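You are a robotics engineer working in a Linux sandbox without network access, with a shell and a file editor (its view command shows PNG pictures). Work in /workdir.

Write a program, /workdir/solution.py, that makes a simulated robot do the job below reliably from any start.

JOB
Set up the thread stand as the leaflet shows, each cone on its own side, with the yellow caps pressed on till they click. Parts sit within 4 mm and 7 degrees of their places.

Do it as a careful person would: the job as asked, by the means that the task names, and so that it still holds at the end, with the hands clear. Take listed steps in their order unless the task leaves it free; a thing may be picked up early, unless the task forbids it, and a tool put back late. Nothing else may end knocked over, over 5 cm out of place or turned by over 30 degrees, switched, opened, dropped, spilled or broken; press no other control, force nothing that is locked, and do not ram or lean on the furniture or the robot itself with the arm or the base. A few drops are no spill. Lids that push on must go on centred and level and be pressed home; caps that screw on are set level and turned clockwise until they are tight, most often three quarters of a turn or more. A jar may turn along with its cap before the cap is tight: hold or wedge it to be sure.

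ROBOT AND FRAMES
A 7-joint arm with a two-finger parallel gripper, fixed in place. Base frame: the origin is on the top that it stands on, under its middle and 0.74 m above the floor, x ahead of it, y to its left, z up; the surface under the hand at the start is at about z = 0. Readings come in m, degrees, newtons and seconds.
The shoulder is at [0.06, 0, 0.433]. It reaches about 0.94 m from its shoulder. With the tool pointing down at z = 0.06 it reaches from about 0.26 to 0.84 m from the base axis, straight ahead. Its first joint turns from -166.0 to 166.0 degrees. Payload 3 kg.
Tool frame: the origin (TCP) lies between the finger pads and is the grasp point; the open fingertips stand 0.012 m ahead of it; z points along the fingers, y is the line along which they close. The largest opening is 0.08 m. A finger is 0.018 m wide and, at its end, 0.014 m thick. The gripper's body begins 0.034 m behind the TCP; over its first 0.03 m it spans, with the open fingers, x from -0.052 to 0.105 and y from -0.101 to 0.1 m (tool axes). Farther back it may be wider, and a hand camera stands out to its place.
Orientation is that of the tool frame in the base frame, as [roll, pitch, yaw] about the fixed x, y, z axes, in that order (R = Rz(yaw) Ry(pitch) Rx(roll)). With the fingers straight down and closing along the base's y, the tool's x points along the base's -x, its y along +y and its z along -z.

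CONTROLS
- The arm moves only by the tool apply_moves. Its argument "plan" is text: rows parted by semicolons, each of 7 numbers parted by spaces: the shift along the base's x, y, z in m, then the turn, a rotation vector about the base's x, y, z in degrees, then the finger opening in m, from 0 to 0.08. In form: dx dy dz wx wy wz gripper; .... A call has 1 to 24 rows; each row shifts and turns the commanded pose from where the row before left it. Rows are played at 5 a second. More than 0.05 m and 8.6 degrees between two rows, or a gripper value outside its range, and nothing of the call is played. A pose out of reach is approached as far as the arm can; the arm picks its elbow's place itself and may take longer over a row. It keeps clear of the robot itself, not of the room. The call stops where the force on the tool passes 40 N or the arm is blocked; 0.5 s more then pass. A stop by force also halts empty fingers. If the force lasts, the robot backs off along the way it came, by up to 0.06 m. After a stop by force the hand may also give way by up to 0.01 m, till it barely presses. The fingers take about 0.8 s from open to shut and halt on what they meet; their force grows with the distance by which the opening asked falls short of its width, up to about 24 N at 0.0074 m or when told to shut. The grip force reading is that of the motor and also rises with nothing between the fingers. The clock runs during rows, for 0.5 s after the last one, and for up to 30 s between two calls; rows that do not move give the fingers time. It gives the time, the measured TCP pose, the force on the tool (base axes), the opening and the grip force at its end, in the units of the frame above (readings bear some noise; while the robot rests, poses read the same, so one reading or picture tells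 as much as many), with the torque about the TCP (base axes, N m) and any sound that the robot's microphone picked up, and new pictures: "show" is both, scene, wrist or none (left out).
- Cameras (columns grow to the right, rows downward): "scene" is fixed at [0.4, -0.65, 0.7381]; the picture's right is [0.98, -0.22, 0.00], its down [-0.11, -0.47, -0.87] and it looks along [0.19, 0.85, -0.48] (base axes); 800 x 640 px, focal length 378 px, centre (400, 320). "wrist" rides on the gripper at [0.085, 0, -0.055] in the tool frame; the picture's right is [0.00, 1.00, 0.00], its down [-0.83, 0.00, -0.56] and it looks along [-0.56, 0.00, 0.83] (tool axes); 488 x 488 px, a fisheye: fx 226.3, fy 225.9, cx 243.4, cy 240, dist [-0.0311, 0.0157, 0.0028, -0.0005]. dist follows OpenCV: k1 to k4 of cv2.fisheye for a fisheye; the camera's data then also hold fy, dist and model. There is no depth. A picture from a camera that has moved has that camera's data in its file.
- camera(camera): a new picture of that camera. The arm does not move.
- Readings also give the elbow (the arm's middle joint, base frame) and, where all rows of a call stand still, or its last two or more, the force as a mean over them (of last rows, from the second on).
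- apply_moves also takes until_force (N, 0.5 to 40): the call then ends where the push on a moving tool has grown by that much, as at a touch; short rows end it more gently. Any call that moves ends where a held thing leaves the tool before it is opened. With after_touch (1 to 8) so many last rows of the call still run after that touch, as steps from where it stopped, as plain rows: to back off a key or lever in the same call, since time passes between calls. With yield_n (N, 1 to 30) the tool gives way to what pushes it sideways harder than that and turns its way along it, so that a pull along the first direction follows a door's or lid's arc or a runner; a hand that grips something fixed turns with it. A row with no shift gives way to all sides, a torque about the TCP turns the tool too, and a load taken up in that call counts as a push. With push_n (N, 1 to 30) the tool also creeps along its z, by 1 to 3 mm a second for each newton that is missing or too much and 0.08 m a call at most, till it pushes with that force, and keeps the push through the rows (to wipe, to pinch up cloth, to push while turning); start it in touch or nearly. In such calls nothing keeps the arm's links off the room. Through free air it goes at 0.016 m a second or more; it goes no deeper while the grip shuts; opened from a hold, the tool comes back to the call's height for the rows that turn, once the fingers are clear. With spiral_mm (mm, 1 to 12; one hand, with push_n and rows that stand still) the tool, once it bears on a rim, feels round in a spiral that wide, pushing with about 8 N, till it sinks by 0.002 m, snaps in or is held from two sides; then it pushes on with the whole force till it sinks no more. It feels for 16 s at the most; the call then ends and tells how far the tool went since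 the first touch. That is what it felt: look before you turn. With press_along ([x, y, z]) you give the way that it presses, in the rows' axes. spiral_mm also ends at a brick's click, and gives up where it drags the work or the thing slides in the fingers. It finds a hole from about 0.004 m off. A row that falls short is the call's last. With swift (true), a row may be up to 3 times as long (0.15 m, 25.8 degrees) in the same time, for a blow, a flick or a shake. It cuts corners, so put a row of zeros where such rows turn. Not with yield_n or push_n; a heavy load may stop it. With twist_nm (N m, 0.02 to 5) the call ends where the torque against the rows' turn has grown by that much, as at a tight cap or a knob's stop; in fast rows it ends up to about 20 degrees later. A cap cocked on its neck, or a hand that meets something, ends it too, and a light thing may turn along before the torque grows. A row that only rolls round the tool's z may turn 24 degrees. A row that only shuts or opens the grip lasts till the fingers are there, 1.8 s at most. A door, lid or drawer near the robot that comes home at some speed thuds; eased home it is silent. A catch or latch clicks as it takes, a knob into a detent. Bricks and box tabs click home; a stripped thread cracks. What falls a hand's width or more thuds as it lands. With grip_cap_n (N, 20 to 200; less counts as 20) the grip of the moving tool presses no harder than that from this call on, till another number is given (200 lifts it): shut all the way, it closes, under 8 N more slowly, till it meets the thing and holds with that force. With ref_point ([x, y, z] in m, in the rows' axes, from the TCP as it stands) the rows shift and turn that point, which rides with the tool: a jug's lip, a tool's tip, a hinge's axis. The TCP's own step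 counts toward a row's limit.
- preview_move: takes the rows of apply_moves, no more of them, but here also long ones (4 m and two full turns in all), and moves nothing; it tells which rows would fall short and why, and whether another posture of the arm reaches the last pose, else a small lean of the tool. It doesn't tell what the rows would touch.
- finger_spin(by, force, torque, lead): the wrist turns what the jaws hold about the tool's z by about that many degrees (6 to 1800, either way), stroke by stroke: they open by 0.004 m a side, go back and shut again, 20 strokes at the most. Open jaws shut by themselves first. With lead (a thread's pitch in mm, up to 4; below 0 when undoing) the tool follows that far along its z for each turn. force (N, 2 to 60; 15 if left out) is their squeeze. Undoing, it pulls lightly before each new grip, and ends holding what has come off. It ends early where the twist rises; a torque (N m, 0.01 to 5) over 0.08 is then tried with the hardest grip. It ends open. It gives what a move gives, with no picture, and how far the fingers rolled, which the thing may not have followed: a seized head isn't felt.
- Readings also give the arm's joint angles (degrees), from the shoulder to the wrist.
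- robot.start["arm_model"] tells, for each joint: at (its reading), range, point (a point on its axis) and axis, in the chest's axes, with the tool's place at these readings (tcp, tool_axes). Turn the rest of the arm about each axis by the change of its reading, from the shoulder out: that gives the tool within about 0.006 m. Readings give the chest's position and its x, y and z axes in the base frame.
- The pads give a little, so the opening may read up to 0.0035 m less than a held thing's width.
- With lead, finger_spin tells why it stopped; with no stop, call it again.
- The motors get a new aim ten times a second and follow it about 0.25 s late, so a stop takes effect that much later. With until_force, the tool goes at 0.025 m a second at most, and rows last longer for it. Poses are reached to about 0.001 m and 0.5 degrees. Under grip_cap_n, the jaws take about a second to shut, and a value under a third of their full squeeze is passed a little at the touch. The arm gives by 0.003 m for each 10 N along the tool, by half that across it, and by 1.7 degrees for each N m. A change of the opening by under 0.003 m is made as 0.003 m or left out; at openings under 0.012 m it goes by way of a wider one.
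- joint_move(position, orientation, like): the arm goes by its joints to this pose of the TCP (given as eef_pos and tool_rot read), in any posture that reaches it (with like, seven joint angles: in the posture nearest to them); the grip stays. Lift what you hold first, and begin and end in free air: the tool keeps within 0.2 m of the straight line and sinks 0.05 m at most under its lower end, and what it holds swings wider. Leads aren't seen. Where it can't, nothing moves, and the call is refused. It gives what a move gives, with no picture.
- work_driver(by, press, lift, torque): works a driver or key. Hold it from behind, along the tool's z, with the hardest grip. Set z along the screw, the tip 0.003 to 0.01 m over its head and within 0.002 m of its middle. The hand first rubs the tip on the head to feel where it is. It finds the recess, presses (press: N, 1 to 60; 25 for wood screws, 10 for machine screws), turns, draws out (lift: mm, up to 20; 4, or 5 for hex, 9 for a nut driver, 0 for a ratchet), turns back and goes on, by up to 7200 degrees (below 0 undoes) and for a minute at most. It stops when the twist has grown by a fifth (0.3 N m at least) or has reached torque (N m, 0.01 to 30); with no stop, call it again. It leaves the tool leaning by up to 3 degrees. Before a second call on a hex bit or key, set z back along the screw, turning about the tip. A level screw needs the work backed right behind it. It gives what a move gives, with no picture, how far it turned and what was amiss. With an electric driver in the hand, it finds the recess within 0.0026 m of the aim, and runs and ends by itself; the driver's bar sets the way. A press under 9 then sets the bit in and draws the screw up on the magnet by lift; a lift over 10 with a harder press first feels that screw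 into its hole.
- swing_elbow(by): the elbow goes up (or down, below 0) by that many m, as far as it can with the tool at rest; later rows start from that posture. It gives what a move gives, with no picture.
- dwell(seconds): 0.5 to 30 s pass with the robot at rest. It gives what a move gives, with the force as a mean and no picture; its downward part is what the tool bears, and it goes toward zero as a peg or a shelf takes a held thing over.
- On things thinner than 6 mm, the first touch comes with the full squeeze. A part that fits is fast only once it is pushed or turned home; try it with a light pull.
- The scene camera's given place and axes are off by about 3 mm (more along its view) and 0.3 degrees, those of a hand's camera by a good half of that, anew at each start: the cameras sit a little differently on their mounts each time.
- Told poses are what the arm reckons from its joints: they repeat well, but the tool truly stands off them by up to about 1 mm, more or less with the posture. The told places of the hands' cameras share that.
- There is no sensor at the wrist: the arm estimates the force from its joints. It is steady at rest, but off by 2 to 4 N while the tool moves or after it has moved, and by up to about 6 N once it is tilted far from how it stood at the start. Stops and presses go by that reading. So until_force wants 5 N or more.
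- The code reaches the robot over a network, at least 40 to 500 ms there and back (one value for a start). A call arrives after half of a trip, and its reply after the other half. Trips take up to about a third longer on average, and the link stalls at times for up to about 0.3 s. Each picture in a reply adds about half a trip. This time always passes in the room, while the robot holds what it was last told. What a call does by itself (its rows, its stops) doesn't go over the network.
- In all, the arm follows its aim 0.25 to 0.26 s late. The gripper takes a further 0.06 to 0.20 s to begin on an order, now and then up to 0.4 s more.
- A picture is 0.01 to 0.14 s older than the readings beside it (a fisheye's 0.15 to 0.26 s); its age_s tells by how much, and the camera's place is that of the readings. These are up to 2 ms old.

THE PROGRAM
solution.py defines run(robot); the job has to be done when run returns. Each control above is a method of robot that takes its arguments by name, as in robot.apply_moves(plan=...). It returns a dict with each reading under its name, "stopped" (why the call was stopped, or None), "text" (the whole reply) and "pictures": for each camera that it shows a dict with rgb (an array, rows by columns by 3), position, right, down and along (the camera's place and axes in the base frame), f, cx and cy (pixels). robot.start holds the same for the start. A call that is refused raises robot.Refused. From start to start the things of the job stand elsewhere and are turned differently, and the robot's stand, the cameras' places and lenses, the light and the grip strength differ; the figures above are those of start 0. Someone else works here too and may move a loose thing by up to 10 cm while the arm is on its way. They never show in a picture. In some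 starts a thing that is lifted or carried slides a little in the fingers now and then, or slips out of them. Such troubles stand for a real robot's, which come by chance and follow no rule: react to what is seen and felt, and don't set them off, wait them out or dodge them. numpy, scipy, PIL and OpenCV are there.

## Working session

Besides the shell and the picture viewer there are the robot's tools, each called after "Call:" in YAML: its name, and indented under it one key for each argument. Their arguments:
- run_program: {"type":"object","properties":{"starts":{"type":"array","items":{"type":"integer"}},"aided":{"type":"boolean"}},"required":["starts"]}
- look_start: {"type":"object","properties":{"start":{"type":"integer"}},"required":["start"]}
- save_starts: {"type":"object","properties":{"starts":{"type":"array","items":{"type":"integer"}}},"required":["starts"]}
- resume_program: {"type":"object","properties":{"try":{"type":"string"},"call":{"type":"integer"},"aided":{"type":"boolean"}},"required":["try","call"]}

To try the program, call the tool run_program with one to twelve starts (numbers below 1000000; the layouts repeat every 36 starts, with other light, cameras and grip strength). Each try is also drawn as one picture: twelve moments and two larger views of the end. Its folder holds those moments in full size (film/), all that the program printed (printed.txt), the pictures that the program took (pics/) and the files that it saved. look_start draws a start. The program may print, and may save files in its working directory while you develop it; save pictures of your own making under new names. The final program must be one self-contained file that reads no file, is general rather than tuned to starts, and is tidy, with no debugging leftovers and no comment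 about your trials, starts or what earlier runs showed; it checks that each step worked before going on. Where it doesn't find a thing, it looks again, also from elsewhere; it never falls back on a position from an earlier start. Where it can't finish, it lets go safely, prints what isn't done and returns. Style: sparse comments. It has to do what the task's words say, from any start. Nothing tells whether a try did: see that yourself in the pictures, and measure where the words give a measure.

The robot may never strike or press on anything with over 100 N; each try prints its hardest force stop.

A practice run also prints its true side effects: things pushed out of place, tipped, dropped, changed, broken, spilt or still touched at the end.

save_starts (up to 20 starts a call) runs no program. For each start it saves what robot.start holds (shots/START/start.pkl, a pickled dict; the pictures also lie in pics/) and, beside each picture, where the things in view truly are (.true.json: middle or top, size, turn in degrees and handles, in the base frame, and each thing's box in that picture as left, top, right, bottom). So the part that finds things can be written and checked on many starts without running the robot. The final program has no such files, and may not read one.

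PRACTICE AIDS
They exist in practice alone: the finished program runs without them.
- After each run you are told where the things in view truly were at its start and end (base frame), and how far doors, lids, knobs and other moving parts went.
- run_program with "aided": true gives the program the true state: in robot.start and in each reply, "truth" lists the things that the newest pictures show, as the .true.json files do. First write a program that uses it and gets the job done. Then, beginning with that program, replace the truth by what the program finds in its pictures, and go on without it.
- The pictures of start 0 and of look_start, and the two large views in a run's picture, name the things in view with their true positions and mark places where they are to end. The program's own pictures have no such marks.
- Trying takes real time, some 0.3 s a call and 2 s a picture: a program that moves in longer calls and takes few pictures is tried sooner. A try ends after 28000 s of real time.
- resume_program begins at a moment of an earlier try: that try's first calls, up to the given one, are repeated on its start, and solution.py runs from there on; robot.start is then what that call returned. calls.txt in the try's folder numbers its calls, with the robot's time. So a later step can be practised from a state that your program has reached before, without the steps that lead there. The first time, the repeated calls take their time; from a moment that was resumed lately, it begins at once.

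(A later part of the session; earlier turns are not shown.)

```bash
cd /workdir && cat src/e_scene.py
```

```text
# ---------------------------------------------------------------- what is where

COUNTS = {"leaflet": 1, "spindle tray": 1, "cone tray": 1, "foot": 1, "red cone": 1, "blue cone": 1,
          "spindle": 2, "mast": 1, "holder": 2, "cap": 2, "guide": 1}
FLOORS = {"spindle tray": 0.004, "cone tray": 0.004, "foot": 0.008}
RODS = {"spindle": ROUND_SLEEVES, "mast": SQUARE_SLEEVE[None]}
CREDIBLE = {"leaflet": 0.3, "spindle tray": 0.35, "cone tray": 0.3, "foot": 0.4, "spindle": 0.18, "mast": 0.22}


def credible(kind):
    return CREDIBLE.get(kind, 0.42)


def all_yaws(kind):
    return np.arange(0, SHAPES[kind].symmetry or 1, 10)


class Scene:
    def __init__(self):
        self.things = []

    def all(self, kind):
        return [t for t in self.things if t.kind == kind]

    def missing(self):
        return [kind for kind, count in COUNTS.items() if len(self.all(kind)) < count]

    def others(self, thing):
        return [t for t in self.things if t is not thing]

    def points(self, without=None):
        return np.concatenate([STAND] + [t.at(t.shape.points) for t in self.others(without)])

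    def support(self, p):
        """The tray or foot under a point, if any, and the height of the floor there."""
        for t in self.things:
            if t.kind in FLOORS and (abs((p - t.p) @ t.R) < t.shape.box[1])[:2].all():
                return t, t.p[2] + FLOORS[t.kind]
        return None, 0.0

    def move(self, thing, pose):
        """Give the thing a new pose; what rests on it goes along."""
        for rider in self.things:
            if rider.base is thing:
                moved = rider.within(thing.p, thing.R).out_of(pose.p, pose.R)
                rider.p, rider.R = moved.p, moved.R
        thing.p, thing.R = pose.p, pose.R

    def refined(self, thing, views, reach=4.0):
        """The thing's pose fitted to the views within the freedom that it has, and its agreement."""
        trial, others = thing.copy(), self.others(thing)
        turns = 3 if thing.shape.symmetry else 0
        if thing.kind in RODS:
            fit(trial, views, others, spread(0.7, 0.7, 0.3, 1.5, 1.5, turns), reach, pivot=trial.at(0.012 * UP))
        else:
            fit(trial, views, others, spread(4, 4, rz=turns), reach, pivot=trial.middle)
        return agreement(trial, views, others)[0], trial

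    def shows(self, thing, view):
        """Whether the view shows the thing well, and where it is known to be."""
        if agreement(thing, [view], self.things)[1] < 0.4 or norm(thing.middle - view.origin) > 0.75:
            return False
        score, pose = self.refined(thing, [view])
        return score > credible(thing.kind) and norm(pose.middle - thing.middle) < 0.008

    def candidates(self, kind, views, others):
        """Upright poses for a thing of the kind that the views suggest, the best first."""
        found = []
        if kind in RODS:
            for tray in self.all("spindle tray"):
                for sleeve in RODS[kind]:
                    rod = Thing(kind, tray.at(MM * sleeve * [1, 1, 0]) + FLOORS[tray.kind] * UP, tray.R)
                    fit(rod, views, others, spread(1, 1, 0, 1, 1), 2.5, pivot=rod.at(0.012 * UP))
                    found.append((agreement(rod, views, others)[0], rod))
        else:
            shape, tried = SHAPES[kind], []
            radius = max(0.015, shape.radius * 0.55)
            for place in (place for view in views for place in blobs(kind, view, others)):
                if all(norm(place - other) > radius / 3 for other in tried):
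                    tried.append(place)
                    trial = Thing(kind, place - shape.centre, np.eye(3))
                    trial.p[2] = self.support(place)[1] if shape.radius < 0.1 else 0
                    found.append(settle(trial, views, others, radius, radius / 6, all_yaws(kind), keep=3)[0])
        return sorted(found, key=lambda f: -f[0])

    def overlaps(self, thing, others):
        """Whether the thing would be where another one of its size class is."""
        big = thing.shape.radius > 0.1
        return any((t.shape.radius > 0.1) == big
                   and norm((t.middle - thing.middle)[:2]) < (0.15 if big else 0.8 * (t.shape.box[1, 0] + thing.shape.box[1, 0]))
                   and "guide" not in (t.kind, thing.kind) or t.kind == thing.kind and norm(t.p - thing.p) < 0.02
                   for t in others)

    def discover(self, views, kinds):
        for kind in kinds:
            for score, thing in self.candidates(kind, views, self.things) if kind in self.missing() else []:
                take = score > credible(kind) and kind in self.missing() and not self.overlaps(thing, self.things)
                dev.found("discover", thing, score, take)  # dev
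                if take:
                    thing.base = self.support(thing.middle)[0] if thing.shape.radius < 0.1 else None
                    self.things.append(thing)

    def follow(self, thing, views):
        """Update a thing from the views, searching around if it has been moved; tells whether they show it."""
        others = self.others(thing)
        if agreement(thing, views, others)[1] < 0.3:
            return False
        score, pose = self.refined(thing, views)
        dev.found("follow", pose, score)  # dev
        if score < credible(thing.kind) + 0.05 and not thing.fitted:
            riders = [t for t in others if t.base is not thing]
            yaws = np.arange(-40, 41, 10) if thing.shape.symmetry else (0,)
            step = 0.003 if thing.kind in RODS else 0.006
            found = settle(thing, views, riders, 0.108, step, yaws, keep=3) + self.candidates(thing.kind, views, riders)
            better, elsewhere = max(found, key=lambda f: f[0] * (norm(f[1].middle - thing.middle) < 0.15))
            dev.found("  search", elsewhere, better)  # dev
            if better > max(score + 0.12, credible(thing.kind) + 0.05) and not self.overlaps(elsewhere, riders):
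                score, pose = better, elsewhere
                if thing.shape.radius < 0.1:
                    thing.base = self.support(pose.middle)[0]
        if score < credible(thing.kind):
            thing.doubt += 1
            return False
        self.move(thing, pose)
        thing.doubt = 0
        return True

    def refresh(self, view, around):
        """Update the loose things near a point."""
        for kind in COUNTS:
            for thing in self.all(kind):
                near = norm((thing.middle - around)[:2]) < 0.12 + thing.shape.radius
                if near and not thing.fitted and kind != "leaflet":
                    self.follow(thing, [view])


def rod_slide(rod, view):
    """How far up its axis a held rod is off, by the dark line at the foot of its tip."""
    across = view.tool_R[:, 1]
    facing = np.cross(across, rod.R[:, 2])
    facing *= np.sign(facing @ (view.origin - rod.p))
    angles = np.radians(span(-55, 55, 5))[:, None]
    ring = 0.004 * (np.sin(angles) * across + (np.cos(angles) if rod.kind == "spindle" else 1) * facing)
    slides = np.arange(-0.024, 0.014, 0.00025)
    line = rod.at((rod.shape.solids[0].corners[:, 2].max() + slides[:, None]) * UP)
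    light = np.log(sample(view.rgb, view.project(line[:, None] + ring)).mean(-1) + 20)
    below, above = light[:-10] - light[4:-6], light[10:] - light[4:-6]
    dips = np.percentile(below + np.minimum(above, 0.3 * below), 35, axis=1) - abs(slides[4:-6])
    dev.log("   rod slide", round(slides[4 + dips.argmax()] * 1000, 1), round(dips.max(), 2))  # dev
    return slides[4 + dips.argmax()] if dips.max() > 0.1 else 0.0


def pose_in_hand(load, view, others):
    """The held part's pose in the tool frame, after any slide or swing between the pads, and its agreement."""
    p, R = view.tool_p, view.tool_R
    is_rod = load.kind in RODS
    view.carried = []

    def fitted(pose):
        axes = np.column_stack([np.cross(R[:, 1], pose.R[:, 2]), R[:, 1], pose.R[:, 2]])
        along, swing = (0.3, 0.2) if is_rod else (1.5, 1.0)
        fit(pose, [view], others, spread(0.15, 0.7, along, 0.3, swing, 0.7 * bool(load.shape.symmetry)), 3, axes, p)
        return agreement(pose, [view], others)[0], pose

    held = load.out_of(p, R)
    if is_rod:
        held.p += rod_slide(held, view) * held.R[:, 2]
    score, best = fitted(held)
    dev.found("held", best, score)  # dev
    if not is_rod:
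        slides, trials = np.arange(-0.02, 0.0121, 0.0005), []
        for pitch in span(-24, 24, 3):
            trial = load.out_of(p, R @ rot(1, pitch))
            axis = trial.R[:, 2]
            scores = sweep(trial, [view], others, slides[:, None] * axis, 0.001, axis) - 3 * abs(slides) - abs(pitch) / 200
            trial.p += slides[scores.argmax()] * axis
            trials.append((scores.max(), trial))
        other, slid = max((fitted(t) for _, t in sorted(trials, key=lambda f: -f[0])[:3]), key=lambda f: f[0])
        if other > score + 0.06:
            dev.found("  slid", slid, other)  # dev
            score, best = other, slid
    view.carried = [best]
    return best.within(p, R), score
```

```bash
cd /workdir && cat src/f_job.py
```

```text
# ---------------------------------------------------------------- the job

class Fitting:
    """How a part is gripped and fitted, in mm: the grasp's height and width, the seat's height over the
    table, how far above the seat the part meets its mate, and from how far above that the camera sees both."""

    def __init__(self, grasp, width, seat, depth, hover, mate=None):
        self.grasp, self.width, self.seat, self.depth, self.hover = MM * np.array([grasp, width, seat, depth, hover])
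        self.mate = mate


FITTINGS = {
    "spindle": Fitting(100, 12, 10, 18, 35),
    "holder": Fitting(20, 24, 28, 107, 65, "spindle"),
    "red cone": Fitting(66, 42, 38, 97, 65, "spindle"),
    "blue cone": Fitting(66, 42, 38, 97, 65, "spindle"),
    "cap": Fitting(10, 26, 124, 11, 35, "spindle"),
    "mast": Fitting(146, 12, 10, 26, 35),
    "guide": Fitting(10, 19.5, 165, 18, 35, "mast"),
}
SITES = {"left": ROUND_SOCKETS[0], "right": ROUND_SOCKETS[1], "back": SQUARE_SOCKET}
LEAFLET_STEPS = [("spindle", "left"), ("spindle", "right"), ("holder", "left"), ("holder", "right"),
                 ("red cone", "left"), ("blue cone", "right"), ("cap", "left"), ("cap", "right"),
                 ("mast", "back"), ("guide", "back")]
TILT_COSTS = {0: 0, 15: 0.7, -15: 0.9, 30: 1.4, -30: 1.8, 45: 2.4, -45: 3.0, 60: 3.6}
APPROACH = 0.11
TOUCH = 8


def grasps(part, tilt):
    """Tool poses that grip the part with the given tilt against its axis."""
    kind, symmetry = part.kind, part.shape.symmetry
    yaws = np.arange(0, 360, 90 if symmetry else 15)
    R = part.R @ tool_axes(yaws, tilt)
    local = np.tile(FITTINGS[kind].grasp * UP, (len(yaws), 1))
    floor = np.full(len(yaws), part.at(part.shape.corners)[:, 2].min())
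    if kind == "holder":
        floor += 0.01
    if kind == "guide":
        local[::2, 1] = 0.005
        floor[1::2] += 0.006
    p = part.at(local)
    tips = (R[:, 2] @ box_corners(FINGER_BOXES[:1] * [0.9, 0, 1]).T).min(1) - 0.03 * abs(R[:, 2, 1])
    p[:, 2] = np.maximum(p[:, 2], floor + 0.002 - tips)
    return p, R


class Job:
    def __init__(self, robot):
        self.arm, self.scene = Arm(robot), Scene()
        self.mount = Mount(robot.start["pictures"]["wrist"], self.arm.p, self.arm.R)
        self.balance, self.load, self.fitted = None, None, {}

    @property
    def foot(self):
        return self.scene.all("foot")[0]

    # ------------------------------------------------------------ looking

    def look(self):
        picture = self.arm.picture()
        view = View(picture, self.arm.p, self.arm.R, self.arm.width, self.mount, self.balance)
        self.balance = view.balance
        dev.view(self, view, picture)  # dev
        return view

    def travel(self, goal):
        path = route(self.arm.q, goal, self.arm.width, self.load, self.scene.points())
        if path is None:
            raise Trouble("there is no free way for the arm")
        dev.log("travel", len(path), np.round(goal))  # dev
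        for q in path:
            if not self.arm.swing(q):
                raise Trouble("the arm was stopped on its way")

    def look_at(self, point, distance, yaw=None):
        """Take a picture of a point from a free place, with the hand turned to about that yaw if given."""
        options = grid(np.arange(0, 360, 30) if yaw is None else yaw + span(-40, 40, 20), (-15, 0, 20, 40), (1, 1.25, 1.6))
        R = tool_axes(options[:, 0], options[:, 1])
        p = point - R @ CAMERA - (R @ rot(1, -20) @ UP) * distance * options[:, 2:]
        points = self.scene.points()
        q, cost = best_postures(p, R, points, self.arm.q)
        cost += abs(options[:, 1]) / 25 + 3 * (options[:, 2] - 1)
        cost += 0 if yaw is None else abs(options[:, 0] - yaw) / 40
        cost[hand_clearance(p, R, hand_boxes(0.08), points) < 0.04] = np.inf
        if np.isinf(cost.min()):
            raise Trouble("there is no free place to look from")
        self.travel(q[cost.argmin()])
        return self.look()

    def overview(self, bearings, radius=0.5):
        """Pictures of the table from high above."""
        views = []
        for bearing in sorted(bearings, reverse=bool(self.arm.q[0] > 0)):
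            p = SHOULDER * [1, 1, 0] + rot(2, bearing) @ [radius, 0, 0.48]
            self.travel(best_postures(p[None], tool_axes(bearing, 0)[None], STAND, self.arm.q)[0][0])
            views.append(self.look())
        return views

    def survey(self):
        """Find all things; returns the views that it took."""
        self.arm.slide(np.r_[self.arm.p[:2], max(self.arm.p[2], 0.45)])
        views = []
        for bearings, radius in (((-60, -20, 20, 60), 0.5), ((-80, -40, 0, 40, 80), 0.42), ((-70, -35, 0, 35, 70), 0.6)):
            views += self.overview(bearings, radius)
            self.scene.discover(views[-len(bearings):], COUNTS)
            if "leaflet" in self.scene.missing():
                continue
            for tray in self.scene.all("cone tray") + self.scene.all("spindle tray"):
                views.append(self.look_at(tray.p + 0.03 * UP, 0.3))
                self.scene.refresh(views[-1], tray.p)
                self.scene.discover(views[-1:], COUNTS)
            if not self.scene.missing():
                break
        if {"leaflet", "foot"} & set(self.scene.missing()):
            raise Trouble("can't find the " + ", ".join(self.scene.missing()))
        return views

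    def calibrate(self, views):
        """Find how the camera sits on its mount, with more pictures of the foot from all round."""
        bearing = heading(self.foot.p - SHOULDER)
        for yaw, distance in ((180, 0.2), (90, 0.16), (0, 0.24), (-90, 0.2)):
            views.append(self.look_at(self.foot.p, distance, bearing + yaw))
            self.scene.follow(self.foot, views[-1:])
        sightings = []
        for thing in self.scene.things:
            if thing.kind not in ("leaflet", "spindle", "mast", "guide"):
                seen = [v for v in views if self.scene.shows(thing, v)]
                sightings += [(thing, seen)] if len(seen) > 1 else []
        if sightings:
            calibrate(self.mount, sightings, self.scene.things)
        for thing, seen in sightings:  # dev
            dev.found("calibrated", thing, agreement(thing, seen, self.scene.things)[0], len(seen))  # dev
        dev.log("mount", np.round(self.mount.error * np.r_[[1000] * 3, [57.3] * 3], 2))  # dev

    # ------------------------------------------------------------ planning

    def seat(self, kind, site):
        return Thing(kind, MM * SITES[site] * [1, 1, 0] + FITTINGS[kind].seat * UP, np.eye(3)).out_of(self.foot.p, self.foot.R)

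    def mouth(self, kind, site):
        """Where the part's underside first meets its mate."""
        fitting = FITTINGS[kind]
        return self.fitted[fitting.mate, site].top if fitting.mate else self.seat(kind, site).at(fitting.depth * UP)

    def plan_fit(self, load, site, without=None):
        """The cheapest way to fit a part held like this: its cost, the posture above and the part's turn."""
        fitting, seat = FITTINGS[load.kind], self.seat(load.kind, site)
        yaws = np.arange(0, 360, load.shape.symmetry or 15)
        R = seat.R @ rot(2, yaws) @ load.R.T
        short = self.shortfall(load, site)
        p = seat.p + short * UP - R @ load.p
        mate = self.fitted.get((fitting.mate, site))
        points = np.concatenate([STAND] + [t.at(t.shape.points) for t in self.scene.things if t not in (mate, without)])
        boxes = hand_boxes(fitting.width + 0.016)
        strokes = np.tile((fitting.depth - short + fitting.hover) * UP, (len(p), 1))
        cost, postures = rate_strokes(p, R, strokes, hand_clearance(p, R, boxes, points) + 0.004, boxes, points, self.arm.q)
        best = cost.argmin()
        return cost[best], postures[best], yaws[best]

    def shortfall(self, load, site):
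        """How far above its seat the part has to be let go, as the rod through it would meet the palm."""
        fitting = FITTINGS[load.kind]
        lengths = span(0, fitting.depth, 0.001)
        tips = load.at(lengths[:, None] * UP)
        hits = np.zeros(len(lengths), bool)
        for low, high in HAND_BOXES if fitting.mate else []:
            hits |= ((tips > low - [0.007, 0.007, 0.004]) & (tips < high + [0.007, 0.007, 0.004])).all(1)
        return fitting.depth - lengths[hits].min(initial=fitting.depth)

    def plan_pick(self, part, site):
        """The cheapest grasp from which the part can be fitted: cost, posture above, and the grasp's tilt and number."""
        points, own = self.scene.points(part), part.at(part.shape.points)
        boxes = hand_boxes(FITTINGS[part.kind].width + 0.024)
        best = (np.inf, None, None, None)
        for tilt, penalty in TILT_COSTS.items():
            if best[0] < penalty + 1:
                break
            p, R = grasps(part, tilt)
            gap = np.minimum(hand_clearance(p, R, boxes[:6], points), hand_clearance(p, R, boxes[:6], own) + 0.012)
            gap = np.minimum(gap, hand_clearance(p, R, boxes[6:], points[points[:, 2] > 0.005]) + 0.005)
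            cost, postures = rate_strokes(p, R, APPROACH * way_out(R), gap, boxes, points, self.arm.q)
            if part.kind == "guide":
                cost[1::2] += 1
            for i in np.argsort(cost)[:4 if part.kind == "guide" else 1]:
                if cost[i] + penalty < best[0]:
                    total = cost[i] + penalty + self.plan_fit(part.within(p[i], R[i]), site, part)[0] / 2
                    best = min(best, (total, postures[i], tilt, i), key=lambda b: b[0])
        return best

    # ------------------------------------------------------------ handling

    def pick(self, kind, site):
        arm, fitting = self.arm, FITTINGS[kind]
        loose = [t for t in self.scene.all(kind) if not t.fitted]
        if not loose:
            raise Trouble(f"no {kind} is in sight")
        (cost, posture, tilt, number), part = min(((self.plan_pick(t, site), t) for t in loose), key=lambda f: f[0][0])
        dev.log("pick", kind, site, "cost", round(cost, 2), "tilt", tilt, number)  # dev
        if np.isinf(cost):
            raise Trouble(f"the {kind} can't be gripped where it is")
        arm.grip(0.08)
        self.travel(posture)
        planned, views = part.copy(), []
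        for distance in (0.045, 0):
            views.append(self.look())
            self.scene.refresh(views[-1], part.middle)
            if part.doubt:
                raise Trouble(f"the {kind} isn't where it was")
            if norm(part.middle - planned.middle) > 0.01 or norm(turn_between(planned.R, part.R)) > 0.15:
                raise Trouble(f"the {kind} has been moved")
            self.scene.move(part, self.scene.refined(part, views, 2.5)[1])
            dev.found("aim", part, 0)  # dev
            p, R = (v[number] for v in grasps(part, tilt))
            if distance:
                arm.opening = min(fitting.width + 0.024, 0.08)
            if not arm.slide(p + distance * way_out(R), R, until_force=TOUCH):
                raise Trouble(f"the hand met something on its way to the {kind}")
        view = self.look()
        score, pose = self.scene.refined(part, [view], 3)
        dev.found("between", pose, score)  # dev
        load = (pose if score > credible(kind) else part).within(arm.p, arm.R)
        arm.grip(0)
        dev.log("gripped", arm.width, "in tool", np.round(load.p * 1000, 1))  # dev
        if abs(arm.width - fitting.width) > 0.005:
            raise Trouble(f"the fingers missed the {kind}")
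        self.scene.things.remove(part)
        self.load = centred(load)
        if not arm.shift(0.05 * UP, step=0.01):
            raise Trouble(f"the {kind} didn't come along")

    def watch_load(self):
        """Look again, and find how the part lies in the fingers."""
        view = self.look()
        kind = self.load.kind
        if self.arm.width < FITTINGS[kind].width * 0.6:
            raise Trouble(f"the {kind} slipped out")
        self.load, score = pose_in_hand(self.load, view, self.scene.things)
        dev.log("load", np.round(self.load.p * 1000, 1), np.round(self.load.R[:, 2], 3), self.arm.width)  # dev
        return view

    def bring(self, point, R, **options):
        """Move the held part to a pose."""
        tool = R @ self.load.R.T
        return self.arm.slide(point - tool @ self.load.p, tool, **options)

    def put(self, site):
        arm, kind = self.arm, self.load.kind
        fitting = FITTINGS[kind]
        mate = self.fitted.get((fitting.mate, site))
        self.watch_load()
        for attempt in range(5):
            cost, posture, yaw = self.plan_fit(self.load, site)
            dev.log("put", kind, site, "cost", round(cost, 2), "yaw", yaw)  # dev
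            if np.isinf(cost):
                raise Trouble(f"the {kind} can't be fitted as it is held")
            planned = self.foot.copy()
            self.travel(posture)
            view = self.watch_load()
            self.scene.refresh(view, self.foot.p)
            if self.foot.doubt:
                raise Trouble("the foot isn't where it was")
            if norm(self.foot.p - planned.p) > 0.015 or norm(turn_between(planned.R, self.foot.R)) > 0.15:
                continue
            if mate:
                self.scene.follow(mate, [view])
            R = self.foot.R @ rot(2, yaw)
            self.bring(self.mouth(kind, site) + 0.01 * UP, R, until_force=TOUCH)
            view = self.watch_load()
            self.scene.follow(self.foot, [view])
            self.bring(self.mouth(kind, site) + 0.004 * UP, R, until_force=TOUCH)
            if self.insert(site, R):
                break
            arm.shift((self.mouth(kind, site)[2] + fitting.hover - self.load.out_of(arm.p, arm.R).p[2]) * UP)
        else:
            raise Trouble(f"the {kind} won't go on")
        part = self.seat(kind, site)
        part.base, part.fitted = self.foot, True
        self.let_go()
        self.scene.things.append(part)
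        self.fitted[kind, site] = part
        view = self.look()
        self.scene.follow(self.foot, [view])
        trial = part.copy()
        fit(trial, [view], self.scene.others(part), spread(1, 1, 3, 1, 1, 2 if part.shape.symmetry else 0))
        dev.found("seated", trial, agreement(trial, [view], self.scene.others(part))[0], np.round((trial.p - part.p) * 1000, 1))  # dev

    def insert(self, site, R):
        """Lower the part into its place; tells whether it went in."""
        arm, kind = self.arm, self.load.kind
        fitting, seat = FITTINGS[kind], self.seat(kind, site)
        mouth, short = self.mouth(kind, site), self.shortfall(self.load, site)

        def height():
            return self.load.out_of(arm.p, arm.R).p[2] - seat.p[2]

        def on_axis(above):
            return seat.p + (mouth - seat.p) * [above / fitting.depth, above / fitting.depth, 0] + above * UP

        self.bring(mouth - 0.008 * UP, R, step=0.003, until_force=TOUCH)
        dev.log("entered", round(height() * 1000, 1), "of", fitting.depth, "short", short, arm.force)  # dev
        if height() > fitting.depth - 0.005:
            return False
        self.bring(on_axis(short if short else -0.004), R, step=0.005, until_force=TOUCH)
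        dev.log("down", round(height() * 1000, 1), arm.force, arm.clicks)  # dev
        if kind == "cap":
            arm.shift(-0.016 * UP, step=0.001, until_force=24)
            dev.log("pressed", round(height() * 1000, 1), arm.force, arm.clicks)  # dev
            arm.shift(0.006 * UP)
            dev.log("eased", round(height() * 1000, 1), arm.force, arm.clicks)  # dev
        return height() < short + 0.004

    def let_go(self):
        self.arm.grip(self.arm.width + 0.018)
        self.load = None
        self.arm.shift(0.03 * way_out(self.arm.R), step=0.015)
        self.arm.opening = 0.08
        self.arm.shift(0.06 * UP)

    def work(self):
        self.calibrate(self.survey())
        failed = set()
        for kind, site in LEAFLET_STEPS:
            for attempt in range(4 * (site not in failed)):
                try:
                    self.pick(kind, site)
                    self.put(site)
                    break
                except Trouble as trouble:
                    print(f"{kind}, {site}: {trouble}")
                    dev.log("TROUBLE", trouble, np.round(self.arm.p, 3))  # dev
                    if self.load:
                        self.load = None
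                        self.arm.grip(0.08)
                        p = self.arm.p * [1, 1, 0]
                        self.arm.shift(0.08 * UP)
                        for yaw in (0, 90):
                            self.look_at(p, 0.3, heading(p) + yaw)
                        failed.add(site)
                        break
                    self.arm.grip(0.06)
                    self.arm.shift(0.05 * UP)
            else:
                failed.add(site)
        self.arm.shift(0.08 * UP)


def centred(load):
    """A part's pose in the tool frame once the pads have squared and centred it."""
    axis = load.R[:, 2]
    R = turn(np.cross(axis, unit(axis * [1, 0, 1]))) @ load.R
    if load.shape.symmetry:
        R = R @ rot(2, wrap(heading(R[1]), 90))
    grasp = load.at(FITTINGS[load.kind].grasp * UP) * [1, 0, 1]
    return Thing(load.kind, grasp - R[:, 2] * FITTINGS[load.kind].grasp, R)


def run(robot):
    dev.begin(robot)  # dev
    Job(robot).work()
```

```bash
cd /workdir && cat devhook.py dev.py build.py tmp/lg.sh
```

```text
import pickle, time, numpy as np
KIND={'thread stand foot':'foot','cone spindle':'spindle','cone holder':'holder','red thread cone':'red cone','blue thread cone':'blue cone','guide mast':'mast','thread guide':'guide','spindle cap':'cap','thread stand leaflet':'leaflet','thread cone tray':'cone tray','spindle tray':'spindle tray'}
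F=None; V=None; truth=[]; t=0; n=0; calls=0; known={}; t0=time.process_time()
def begin(robot):
    global F,V,n,calls,known,truth,t0
    F=open('log.txt','w'); V=open('views.pkl','wb'); n=0; calls=-1; known={}; truth=[]; t0=time.process_time()
def log(*a):
    if F: print('%6.1f c%d'%(t,calls),*a,file=F,flush=True)
def reply(r):
    global truth,t,calls
    t=r.get('t',t); calls+=1
    if r.get('pictures') and r.get('truth') is not None: truth=r['truth']
    if r.get('stopped'): log('   stopped:',str(r['stopped'])[:110])
    for l in r.get('text','').split('\n'):
        if any(w in l for w in('sound','click','thud','heard','microphone')): log('   SOUND',l)
def view(job,v,pic):
    global n
    n+=1
    for k in {x['name'] for x in truth}:
        now=[x for x in truth if x['name']==k]
        if job.load is not None and KIND.get(k)==job.load.kind: known.pop(k,None); continue
        for x in now:
            old=known.get(k,[]); d=[np.linalg.norm(np.array(o['centre'])-x['centre']) for o in old]
            if len(old)>=(2 if k in('cone spindle','cone holder','spindle cap') else 1) and min(d)>.003:
                o=old[int(np.argmin(d))]; log('   MOVED',k,o['centre'],o['yaw'],'->',x['centre'],x['yaw'],'tilt',x['tilt'],'tcp',np.round(v.tool_p,3)); known[k]=[y for y in old if y is not o]+[x]
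            elif not d or min(d)>.003: known[k]=old+[x]
    if V:
        pickle.dump(dict(n=n,call=calls,pic={k:x for k,x in pic.items() if k!='rgb'},p=v.tool_p,R=v.tool_R,width=job.arm.width,mount=job.mount.error.copy(),place=job.mount.place,axes=job.mount.axes,balance=v.balance,truth=truth,
            things=[(x.kind,x.p.copy(),x.R.copy(),x.fitted) for x in job.scene.things],load=job.load and (job.load.kind,job.load.p,job.load.R)),V); V.flush()
    log('-- view',n,'tcp',np.round(v.tool_p,3),'cpu %.0f'%(time.process_time()-t0))
def found(what,th,score,*more):
    c=[x for x in truth if KIND.get(x['name'])==th.kind]; s=''
    if c:
        m=th.middle; x=min(c,key=lambda x:np.linalg.norm(np.array(x['centre'])-m)); e=(m-x['centre'])*1000
        s='err %5.1f %5.1f %5.1f'%tuple(e)
        if th.shape.symmetry: s+=' yaw %4.1f'%((np.degrees(np.arctan2(th.R[1,0],th.R[0,0]))-x['yaw']+th.shape.symmetry/2)%th.shape.symmetry-th.shape.symmetry/2)
        s+=' lean %.1f/%s'%(th.lean,x['tilt'])
    else: s='at %.0f %.0f %.0f lean %.1f'%(*(th.middle*1000),th.lean)
    log('  ',what,th.kind,'%.2f'%score,s,*more)
import json,pickle,os,glob,time
import numpy as np, cv2
KIND={'thread stand foot':'foot','cone spindle':'spindle','cone holder':'holder','red thread cone':'red cone','blue thread cone':'blue cone','guide mast':'mast','thread guide':'guide','spindle cap':'cap','thread stand leaflet':'leaflet','thread cone tray':'cone tray','spindle tray':'spindle tray'}
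import sys; sys.path.insert(0,"/workdir"); import devhook as dev
for _f in sorted(glob.glob('/workdir/src/*.py')): exec(compile(open(_f).read(),_f,'exec'))
STARTS=[s for s in range(36) if os.path.exists(f'/workdir/shots/{s}/start.pkl')]
def to_things(T):
    out=[]
    for t in T:
        k=KIND[t['name']]; R=rot(2,t['yaw']); p=np.array([*t['centre'][:2],t['foot_top_z'][0]])
        if k=='guide': p+=R@[0,0.0271,0]
        th=Thing(k,p,R); th.raw=t; out.append(th)
    return out
def start(s):
    d=pickle.load(open(f'/workdir/shots/{s}/start.pkl','rb'))
    T=json.load(open(f'/workdir/shots/{s}/pics/000_scene.true.json'))['things']
    for w in json.load(open(f'/workdir/shots/{s}/pics/000_wrist.true.json'))['things']:
        if not any(t['name']==w['name'] and t['centre']==w['centre'] for t in T): T.append(w)
    return d,to_things(T)
def montage(ims,cols,out):
    h=max(i.shape[0] for i in ims); w=max(i.shape[1] for i in ims)
    ims=[np.pad(i,((0,h-i.shape[0]),(0,w-i.shape[1]),(0,0))) for i in ims]
    while len(ims)%cols: ims.append(ims[0]*0)
    cv2.imwrite(out,np.vstack([np.hstack(ims[i:i+cols]) for i in range(0,len(ims),cols)]))
from scipy.spatial.transform import Rotation as Rot
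def start_view(d,mount=None):
    return View(d['pictures']['wrist'],np.array(d['eef_pos']),Rot.from_euler('xyz',d['tool_rot'],degrees=True).as_matrix(),d['grip_width'],mount or Mount(d['pictures']['wrist'],np.array(d['eef_pos']),Rot.from_euler('xyz',d['tool_rot'],degrees=True).as_matrix()),None)
def draw(view,things,others,box=(0,0,488,400),k=2,text=''):
    im=cv2.resize(np.clip(view.rgb[box[1]:box[3],box[0]:box[2],::-1],0,255).astype(np.uint8),None,fx=k,fy=k,interpolation=cv2.INTER_CUBIC)
    for t in things:
        o=Outline(t,view,others)
        for u,r in zip((view.project(t.at(o.local))-box[:2]+.5)*k-.5,o.rim): cv2.circle(im,(int(round(u[0])),int(round(u[1]))),0 if k<2 else 1,(255,0,255) if r else (255,255,0),-1)
    cv2.putText(im,text,(3,14),0,.5,(0,0,255),1); return im
def load_run(n,s='*'):
    d=glob.glob('/workdir/runs/%03d_start%s'%(n,s))[0]; f=open(d+'/views.pkl','rb'); out={}
    pics=sorted(glob.glob(d+'/pics/*_wrist.png'))
    while True:
        try: m=pickle.load(f)
        except EOFError: break
        out[m['n']]=m
    pics=pics[len(pics)-len(out):] if len(pics)>=len(out) else pics[1:]
    for m,p in zip(out.values(),pics): m['file']=p
    return out
def mkview(m,mount=None):
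    if mount is None: mount=mkmount(m)
    pic=dict(m['pic']); pic['rgb']=cv2.imread(m['file'])[...,::-1].copy()
    return View(pic,m['p'],m['R'],m['width'],mount,m['balance'])
def mkthings(m):
    out=[]
    for k,p,R,f in m['things']:
        t=Thing(k,p,R); t.fitted=f; out.append(t)
    return out
def mkmount(m):
    mount=Mount(m['pic'],m['p'],m['R']); mount.error=m['mount'].copy()
    if 'place' in m: mount.place,mount.axes=m['place'],m['axes']
    return mount
import glob,sys
s=''.join(open(f).read() for f in sorted(glob.glob('/workdir/src/*.py')))
if 'final' in sys.argv:
    s=''.join(l for l in s.splitlines(True) if not l.rstrip().endswith('# dev'))
    assert 'dev.' not in s
else:
    s="import sys; sys.path.insert(0,'/workdir'); import devhook as dev\n"+s
compile(s,'solution.py','exec'); open('/workdir/solution.py','w').write(s); print(s.count('\n'),'lines')
#!/bin/bash
# lg.sh run start [pattern-to-drop]
grep -v -E "${3:-follow|discover|-- view|travel|calibrated| aim | load |rod slide|between|gripped|put }" /workdir/runs/$(printf %03d $1)_start$2/log.txt | sed 's/stopped: stopped in row/stop row/; s/: the force on the tool changed by as much.*/ (touch)/' | cut -c1-125
```

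```bash
cd /workdir; ls runs; tmp/lg.sh 12 4 'travel' | head -80
```

```text
002_start1
004_start6
005_start17
006_start17
007_start17
008_start17
009_start17
010_start17
011_start17
011_start3
012_start0
012_start1
012_start2
012_start22
012_start26
012_start4
   5.4 c3 -- view 1 tcp [ 0.31  -0.433  0.48 ] cpu 0
   9.8 c5 -- view 2 tcp [ 0.53 -0.17  0.48] cpu 0
  14.2 c7 -- view 3 tcp [0.53 0.17 0.48] cpu 0
  17.3 c9 -- view 4 tcp [0.31  0.433 0.48 ] cpu 0
  17.3 c9    discover spindle tray 0.83 at 289 -129 14 lean 0.0 True
  17.3 c9    discover spindle tray 0.83 at 289 -129 14 lean 0.0 False
  17.3 c9    discover spindle tray 0.14 at 365 333 14 lean 0.0 False
  17.3 c9    discover spindle tray 0.14 at 419 556 14 lean 0.0 False
  17.3 c9    discover cone tray 0.61 at 271 -678 7 lean 0.0 True
  17.3 c9    discover cone tray 0.23 at 206 -412 7 lean 0.0 False
  17.3 c9    discover cone tray 0.22 at 249 590 7 lean 0.0 False
  17.3 c9    discover cone tray 0.21 at 257 601 7 lean 0.0 False
  17.3 c9    discover cone tray 0.19 at 249 1000 7 lean 0.0 False
  17.3 c9    discover foot 0.57 err   2.7   0.6   0.0 yaw -0.2 lean 0.0/0 True
  17.3 c9    discover foot 0.15 err  34.7 1342.1   0.0 yaw 15.7 lean 0.0/0 False
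  17.3 c9    discover foot 0.11 err  26.9 -215.7   0.0 yaw 117.2 lean 0.0/0 False
  17.3 c9    discover red cone 0.67 err   1.4   3.3   0.0 lean 0.0/0 True
  17.3 c9    discover red cone 0.48 err -719.4 -122.8  -4.0 lean 0.0/0 False
  17.3 c9    discover blue cone 0.64 err   1.6   2.7   0.0 lean 0.0/0 True
  17.3 c9    discover blue cone 0.17 err -51.5 1148.3  -4.0 lean 0.0/0 False
  17.3 c9    discover blue cone 0.13 err -159.9 1150.3  -4.0 lean 0.0/0 False
  17.3 c9    discover blue cone 0.10 err -17.1 1029.4  -4.0 lean 0.0/0 False
  17.3 c9    discover blue cone 0.08 err  44.0 854.3  -4.0 lean 0.0/0 False
  17.3 c9    discover spindle 0.09 err -137.3   6.9  -0.5 lean 0.8/0 False
  17.3 c9    discover spindle 0.06 err -139.5 -63.4  -0.5 lean 1.1/0 False
  17.3 c9    discover mast 0.00 err -133.1 146.2  -0.5 yaw -0.0 lean 0.0/0 False
  17.3 c9    discover holder 0.82 err   1.6   1.9  -0.0 lean 0.0/0 True
  17.3 c9    discover holder 0.82 err   1.6   1.9  -0.0 lean 0.0/0 False
  17.3 c9    discover holder 0.81 err   2.4   1.5  -0.0 lean 0.0/0 True
  17.3 c9    discover holder 0.23 err 120.3 -480.0   0.0 lean 0.0/0 False
  17.3 c9    discover holder 0.22 err 452.7  86.6  -4.0 lean 0.0/0 False
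  17.3 c9    discover holder 0.20 err 124.8 -510.2   0.0 lean 0.0/0 False
  17.3 c9    discover holder 0.17 err 802.8 -155.1  -4.0 lean 0.0/0 False
  17.3 c9    discover holder 0.17 err 547.2 349.2  -4.0 lean 0.0/0 False
  17.3 c9    discover holder 0.15 err 517.4  89.2  -4.0 lean 0.0/0 False
  17.3 c9    discover holder 0.14 err 600.9  88.1  -4.0 lean 0.0/0 False
  17.3 c9    discover holder 0.14 err 808.1  46.5  -4.0 lean 0.0/0 False
  17.3 c9    discover holder 0.13 err 374.0 360.3  -4.0 lean 0.0/0 False
  17.3 c9    discover holder 0.13 err 772.2 163.1  -4.0 lean 0.0/0 False
  17.3 c9    discover holder 0.13 err 347.2 497.0  -4.0 lean 0.0/0 False
  17.3 c9    discover holder 0.11 err 601.4 -421.2  -4.0 lean 0.0/0 False
  17.3 c9    discover cap 0.63 err   2.4   3.9  -0.5 lean 0.0/0 True
  17.3 c9    discover cap 0.63 err   2.4   3.9  -0.5 lean 0.0/0 False
  17.3 c9    discover cap 0.59 err   1.8   5.6  -0.5 lean 0.0/0 True
  17.3 c9    discover cap 0.59 err   1.8   5.6  -0.5 lean 0.0/0 False
  17.3 c9    discover cap 0.25 err  96.9 878.2  -4.5 lean 0.0/0 False
  17.3 c9    discover cap 0.24 err  -6.7 1003.6  -4.5 lean 0.0/0 False
  17.3 c9    discover cap 0.15 err 397.6 300.0  -4.5 lean 0.0/0 False
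  17.3 c9    discover cap 0.12 err 331.4 217.9  -4.5 lean 0.0/0 False
  17.3 c9    discover guide 0.53 err   1.6   5.5  -0.5 yaw -0.5 lean 0.0/0 True
  17.3 c9    discover guide 0.20 err 288.1 136.0  -4.5 yaw -4.9 lean 0.0/0 False
  17.3 c9    discover guide 0.20 err 288.1 136.5  -4.5 yaw -5.1 lean 0.0/0 False
  30.2 c11 -- view 5 tcp [0.133 0.414 0.48 ] cpu 9
  33.1 c13 -- view 6 tcp [0.382 0.27  0.48 ] cpu 9
  36.0 c15 -- view 7 tcp [ 0.48 -0.    0.48] cpu 9
  39.0 c17 -- view 8 tcp [ 0.382 -0.27   0.48 ] cpu 9
  42.0 c19 -- view 9 tcp [ 0.133 -0.414  0.48 ] cpu 9
  42.0 c19    discover leaflet 0.76 at 555 -431 132 lean 0.0 True
  42.0 c19    discover leaflet 0.46 at -217 -724 132 lean 0.0 False
  42.0 c19    discover leaflet 0.30 at 304 -1120 132 lean 0.0 False
  42.0 c19    discover spindle 0.06 err -137.5   5.6  -0.5 lean 0.9/0 False
  42.0 c19    discover spindle 0.04 err -140.6 -62.9  -0.5 lean 0.7/0 False
  42.0 c19    discover mast 0.01 err -131.3 145.7  -0.5 yaw -0.0 lean 1.0/0 False
  47.5 c21 -- view 10 tcp [ 0.262 -0.663  0.257] cpu 11
  47.5 c21    follow cone tray 0.73 err   2.6  -0.2   0.0 yaw -0.2 lean 0.0/0
  47.5 c21    follow red cone 0.88 err   1.5   0.1   0.0 lean 0.0/0
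  47.5 c21    follow blue cone 0.88 err   1.9  -0.5   0.0 lean 0.0/0
  47.5 c21    follow cap 0.96 err   2.3  -0.3  -0.5 lean 0.0/0
  47.5 c21    follow cap 0.79 err   1.8   1.4  -0.5 lean 0.0/0
  47.5 c21    follow guide 0.66 err   2.1   0.2  -0.5 yaw  0.1 lean 0.0/0
  47.5 c21    discover spindle 0.00 err -141.0 -63.8  -0.5 lean 0.0/0 False
  47.5 c21    discover spindle 0.00 err -138.6   6.2  -0.5 lean 0.0/0 False
  47.5 c21    discover mast 0.00 err -133.1 146.2  -0.5 yaw -0.0 lean 0.0/0 False
  51.3 c23 -- view 11 tcp [ 0.342 -0.16   0.25 ] cpu 12
  51.3 c23    follow spindle tray 0.77 err   0.9  -0.1  -0.0 yaw 179.7 lean 0.0/0
  51.3 c23    follow holder 0.85 err   1.2   0.3   0.0 lean 0.0/0
  51.3 c23    follow holder 0.84 err   0.8   0.9   0.0 lean 0.0/0
  51.3 c23    discover spindle 0.10 err -140.3   7.0  -0.5 lean 1.2/0 False
  51.3 c23    discover spindle 0.04 err -140.7 -65.3  -0.5 lean 1.0/0 False
  51.3 c23    discover mast 0.03 err -133.4 145.3  -0.5 yaw -0.3 lean 0.3/0 False
```

```bash
cd /workdir && tmp/lg.sh 12 1 'follow|discover|travel|calibrated|-- view' | tail -70
```

```text
 323.7 c192    held cap 0.82 err  -2.1  -1.0  -0.6 lean 0.2/10
 323.7 c192 load [ 3.4  0.1 12.5] [-0.187 -0.001 -0.982] 0.0247
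 326.5 c194    held cap 0.80 err  -1.8  -0.8  -0.7 lean 0.2/10
 326.5 c194 load [ 3.4  0.1 12.5] [-0.191 -0.001 -0.982] 0.0247
 329.1 c196    stop row 4 (touch)
 329.1 c196 entered 11.9 of 0.011 short 0.0 [ 0.3 -0.2 -1.5]
 330.1 c197 put cap left cost 0.3 yaw 15
 332.0 c199    held cap 0.83 err  -2.3  -1.0  -0.0 lean 0.3/10
 332.0 c199 load [ 3.5  0.1 12.5] [-0.194 -0.001 -0.981] 0.0247
 334.8 c201    held cap 0.80 err  -2.0  -1.0   0.2 lean 0.3/11
 334.8 c201 load [ 3.4  0.1 12.4] [-0.194 -0.002 -0.981] 0.0247
 337.6 c203    stop row 5 (touch)
 337.6 c203 entered 11.7 of 0.011 short 0.0 [0.2 0.2 0. ]
 338.6 c204 TROUBLE the cap won't go on [0.455 0.237 0.183]
 340.0 c205    SOUND heard: thud
 347.4 c210 pick cap right cost 3.96 tilt 30 13
 352.2 c213    aim cap 0.00 err   1.0   0.6  -0.6 lean 0.0/0
 356.6 c215    aim cap 0.00 err   0.9   0.6  -0.6 lean 0.0/0
 360.1 c217    between cap 0.89 err   1.2   0.5  -0.6 lean 0.0/0
 361.5 c218 gripped 0.0252 in tool [-7.6 -0.4 15.4]
 364.0 c220    held cap 0.88 err   1.5   0.4  -0.1 lean 0.6/0
 364.0 c220 load [-7.4  0.2 15.4] [ 0.489  0.    -0.872] 0.0252
 364.0 c220 put cap right cost 0.43 yaw 255
 370.2 c223    held cap 0.80 err  -0.5  -1.4  -0.2 lean 0.3/1
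 370.2 c223 load [-7.3  0.1 15.5] [ 0.482 -0.    -0.876] 0.0252
 373.0 c225    held cap 0.80 err  -0.6  -1.0  -0.7 lean 0.5/1
 373.0 c225 load [-7.2  0.2 15.5] [ 0.475 -0.    -0.88 ] 0.0252
 375.7 c227 entered 2.4 of 0.011 short 0.0 [ 0.7 -2.2 -0.6]
 377.1 c228    stop row 2 (touch)
 377.1 c228 down -0.2 [ 0.4 -1.7  0.4] 0
 380.8 c229    stop row 15 (touch)
 380.8 c229    SOUND heard: snap
 380.8 c229 pressed -2.4 [-2.5 -3.4 -0.5] 1
 381.6 c230 eased 3.4 [-0.3 -0.9 -1.3] 1
 386.1 c234    seated cap 0.95 err  -0.1  -1.4   3.0 lean 1.0/0 [-0.5 -0.8  2.2]
 386.1 c234 pick mast back cost 0.16 tilt 0 1
 389.9 c237    aim mast 0.00 err  -0.1  -0.3  -0.8 yaw -1.4 lean 0.3/0
 394.2 c239    aim mast 0.00 err  -0.1  -0.2  -0.9 yaw -1.4 lean 0.3/0
 397.7 c241    between mast 0.64 err  -0.6  -0.8  -1.0 yaw -0.8 lean 0.6/0
 398.9 c242 gripped 0.0121 in tool [ -0.6   0.8 146.2]
 401.4 c244    rod slide 1.0 0.5
 401.4 c244    held mast 0.64 err  -0.1  -0.8  -0.2 yaw -0.1 lean 0.9/0
 401.4 c244 load [ -0.5   0.2 145.5] [ 0.01  -0.001 -1.   ] 0.0121
 401.4 c244 put mast back cost 0.06 yaw 0
 405.4 c246    rod slide 0.3 0.48
 405.4 c246    held mast 0.79 err  -0.7  -1.0   0.4 yaw -0.1 lean 0.3/1
 405.4 c246 load [-6.000e-01  1.000e-01  1.455e+02] [ 0.011 -0.001 -1.   ] 0.0121
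 408.1 c248    rod slide 0.3 0.47
 408.1 c248    held mast 0.76 err  -0.1  -0.9  -0.0 yaw -0.1 lean 0.3/1
 408.1 c248 load [-1.000e-01  1.000e-01  1.455e+02] [ 0.008 -0.001 -1.   ] 0.0121
 410.7 c250 entered 18.2 of 0.026000000000000002 short 0.0 [-0.2  0.8 -1. ]
 412.8 c251    stop row 5 (touch)
 412.8 c251 down -0.0 [-0.9  0.  -0.5] 1
 417.5 c255    seated mast 0.62 err  -0.3   0.2  -1.1 yaw -0.4 lean 0.2/0 [ 0.1  0.  -0.9]
 417.5 c255 pick guide back cost 1.48 tilt 0 0
 422.3 c258    aim guide 0.00 err  -0.1  -0.3  -0.5 yaw  0.3 lean 0.0/0
 426.6 c260    aim guide 0.00 err   0.2  -0.2  -0.5 yaw  0.6 lean 0.0/0
 430.1 c262    between guide 0.60 err  -0.0   0.1  -0.5 yaw  1.1 lean 0.0/0
 431.5 c263 gripped 0.0233 in tool [ 0.3 -4.4 13.9]
 434.0 c265    held guide 0.76 err  -0.2   1.0   0.4 yaw -0.1 lean 1.4/0
 434.0 c265 load [ 0.5  2.8 13.7] [-0.022 -0.    -1.   ] 0.0233
 434.0 c265 put guide back cost 0.23 yaw 0
 439.1 c268    held guide 0.70 err  -0.1   1.0   0.8 yaw  0.2 lean 0.4/1
 439.1 c268 load [ 0.5  3.  13.7] [-0.026 -0.001 -1.   ] 0.0233
 441.9 c270    held guide 0.69 err   0.4   0.7   0.7 yaw  0.1 lean 0.1/2
 441.9 c270 load [ 0.5  3.  13.8] [-0.027 -0.003 -1.   ] 0.0233
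 444.8 c272 entered 9.4 of 0.018000000000000002 short 0.0 [ 0.4  0.8 -1.1]
 446.3 c273    stop row 3 (touch)
 446.3 c273 down -1.0 [ 0.7 -0.3  0.4] 1
 450.4 c277    seated guide 0.65 err  -0.1   0.5   0.8 yaw -0.4 lean 1.0/2 [ 0.7  0.6 -1.1]
```

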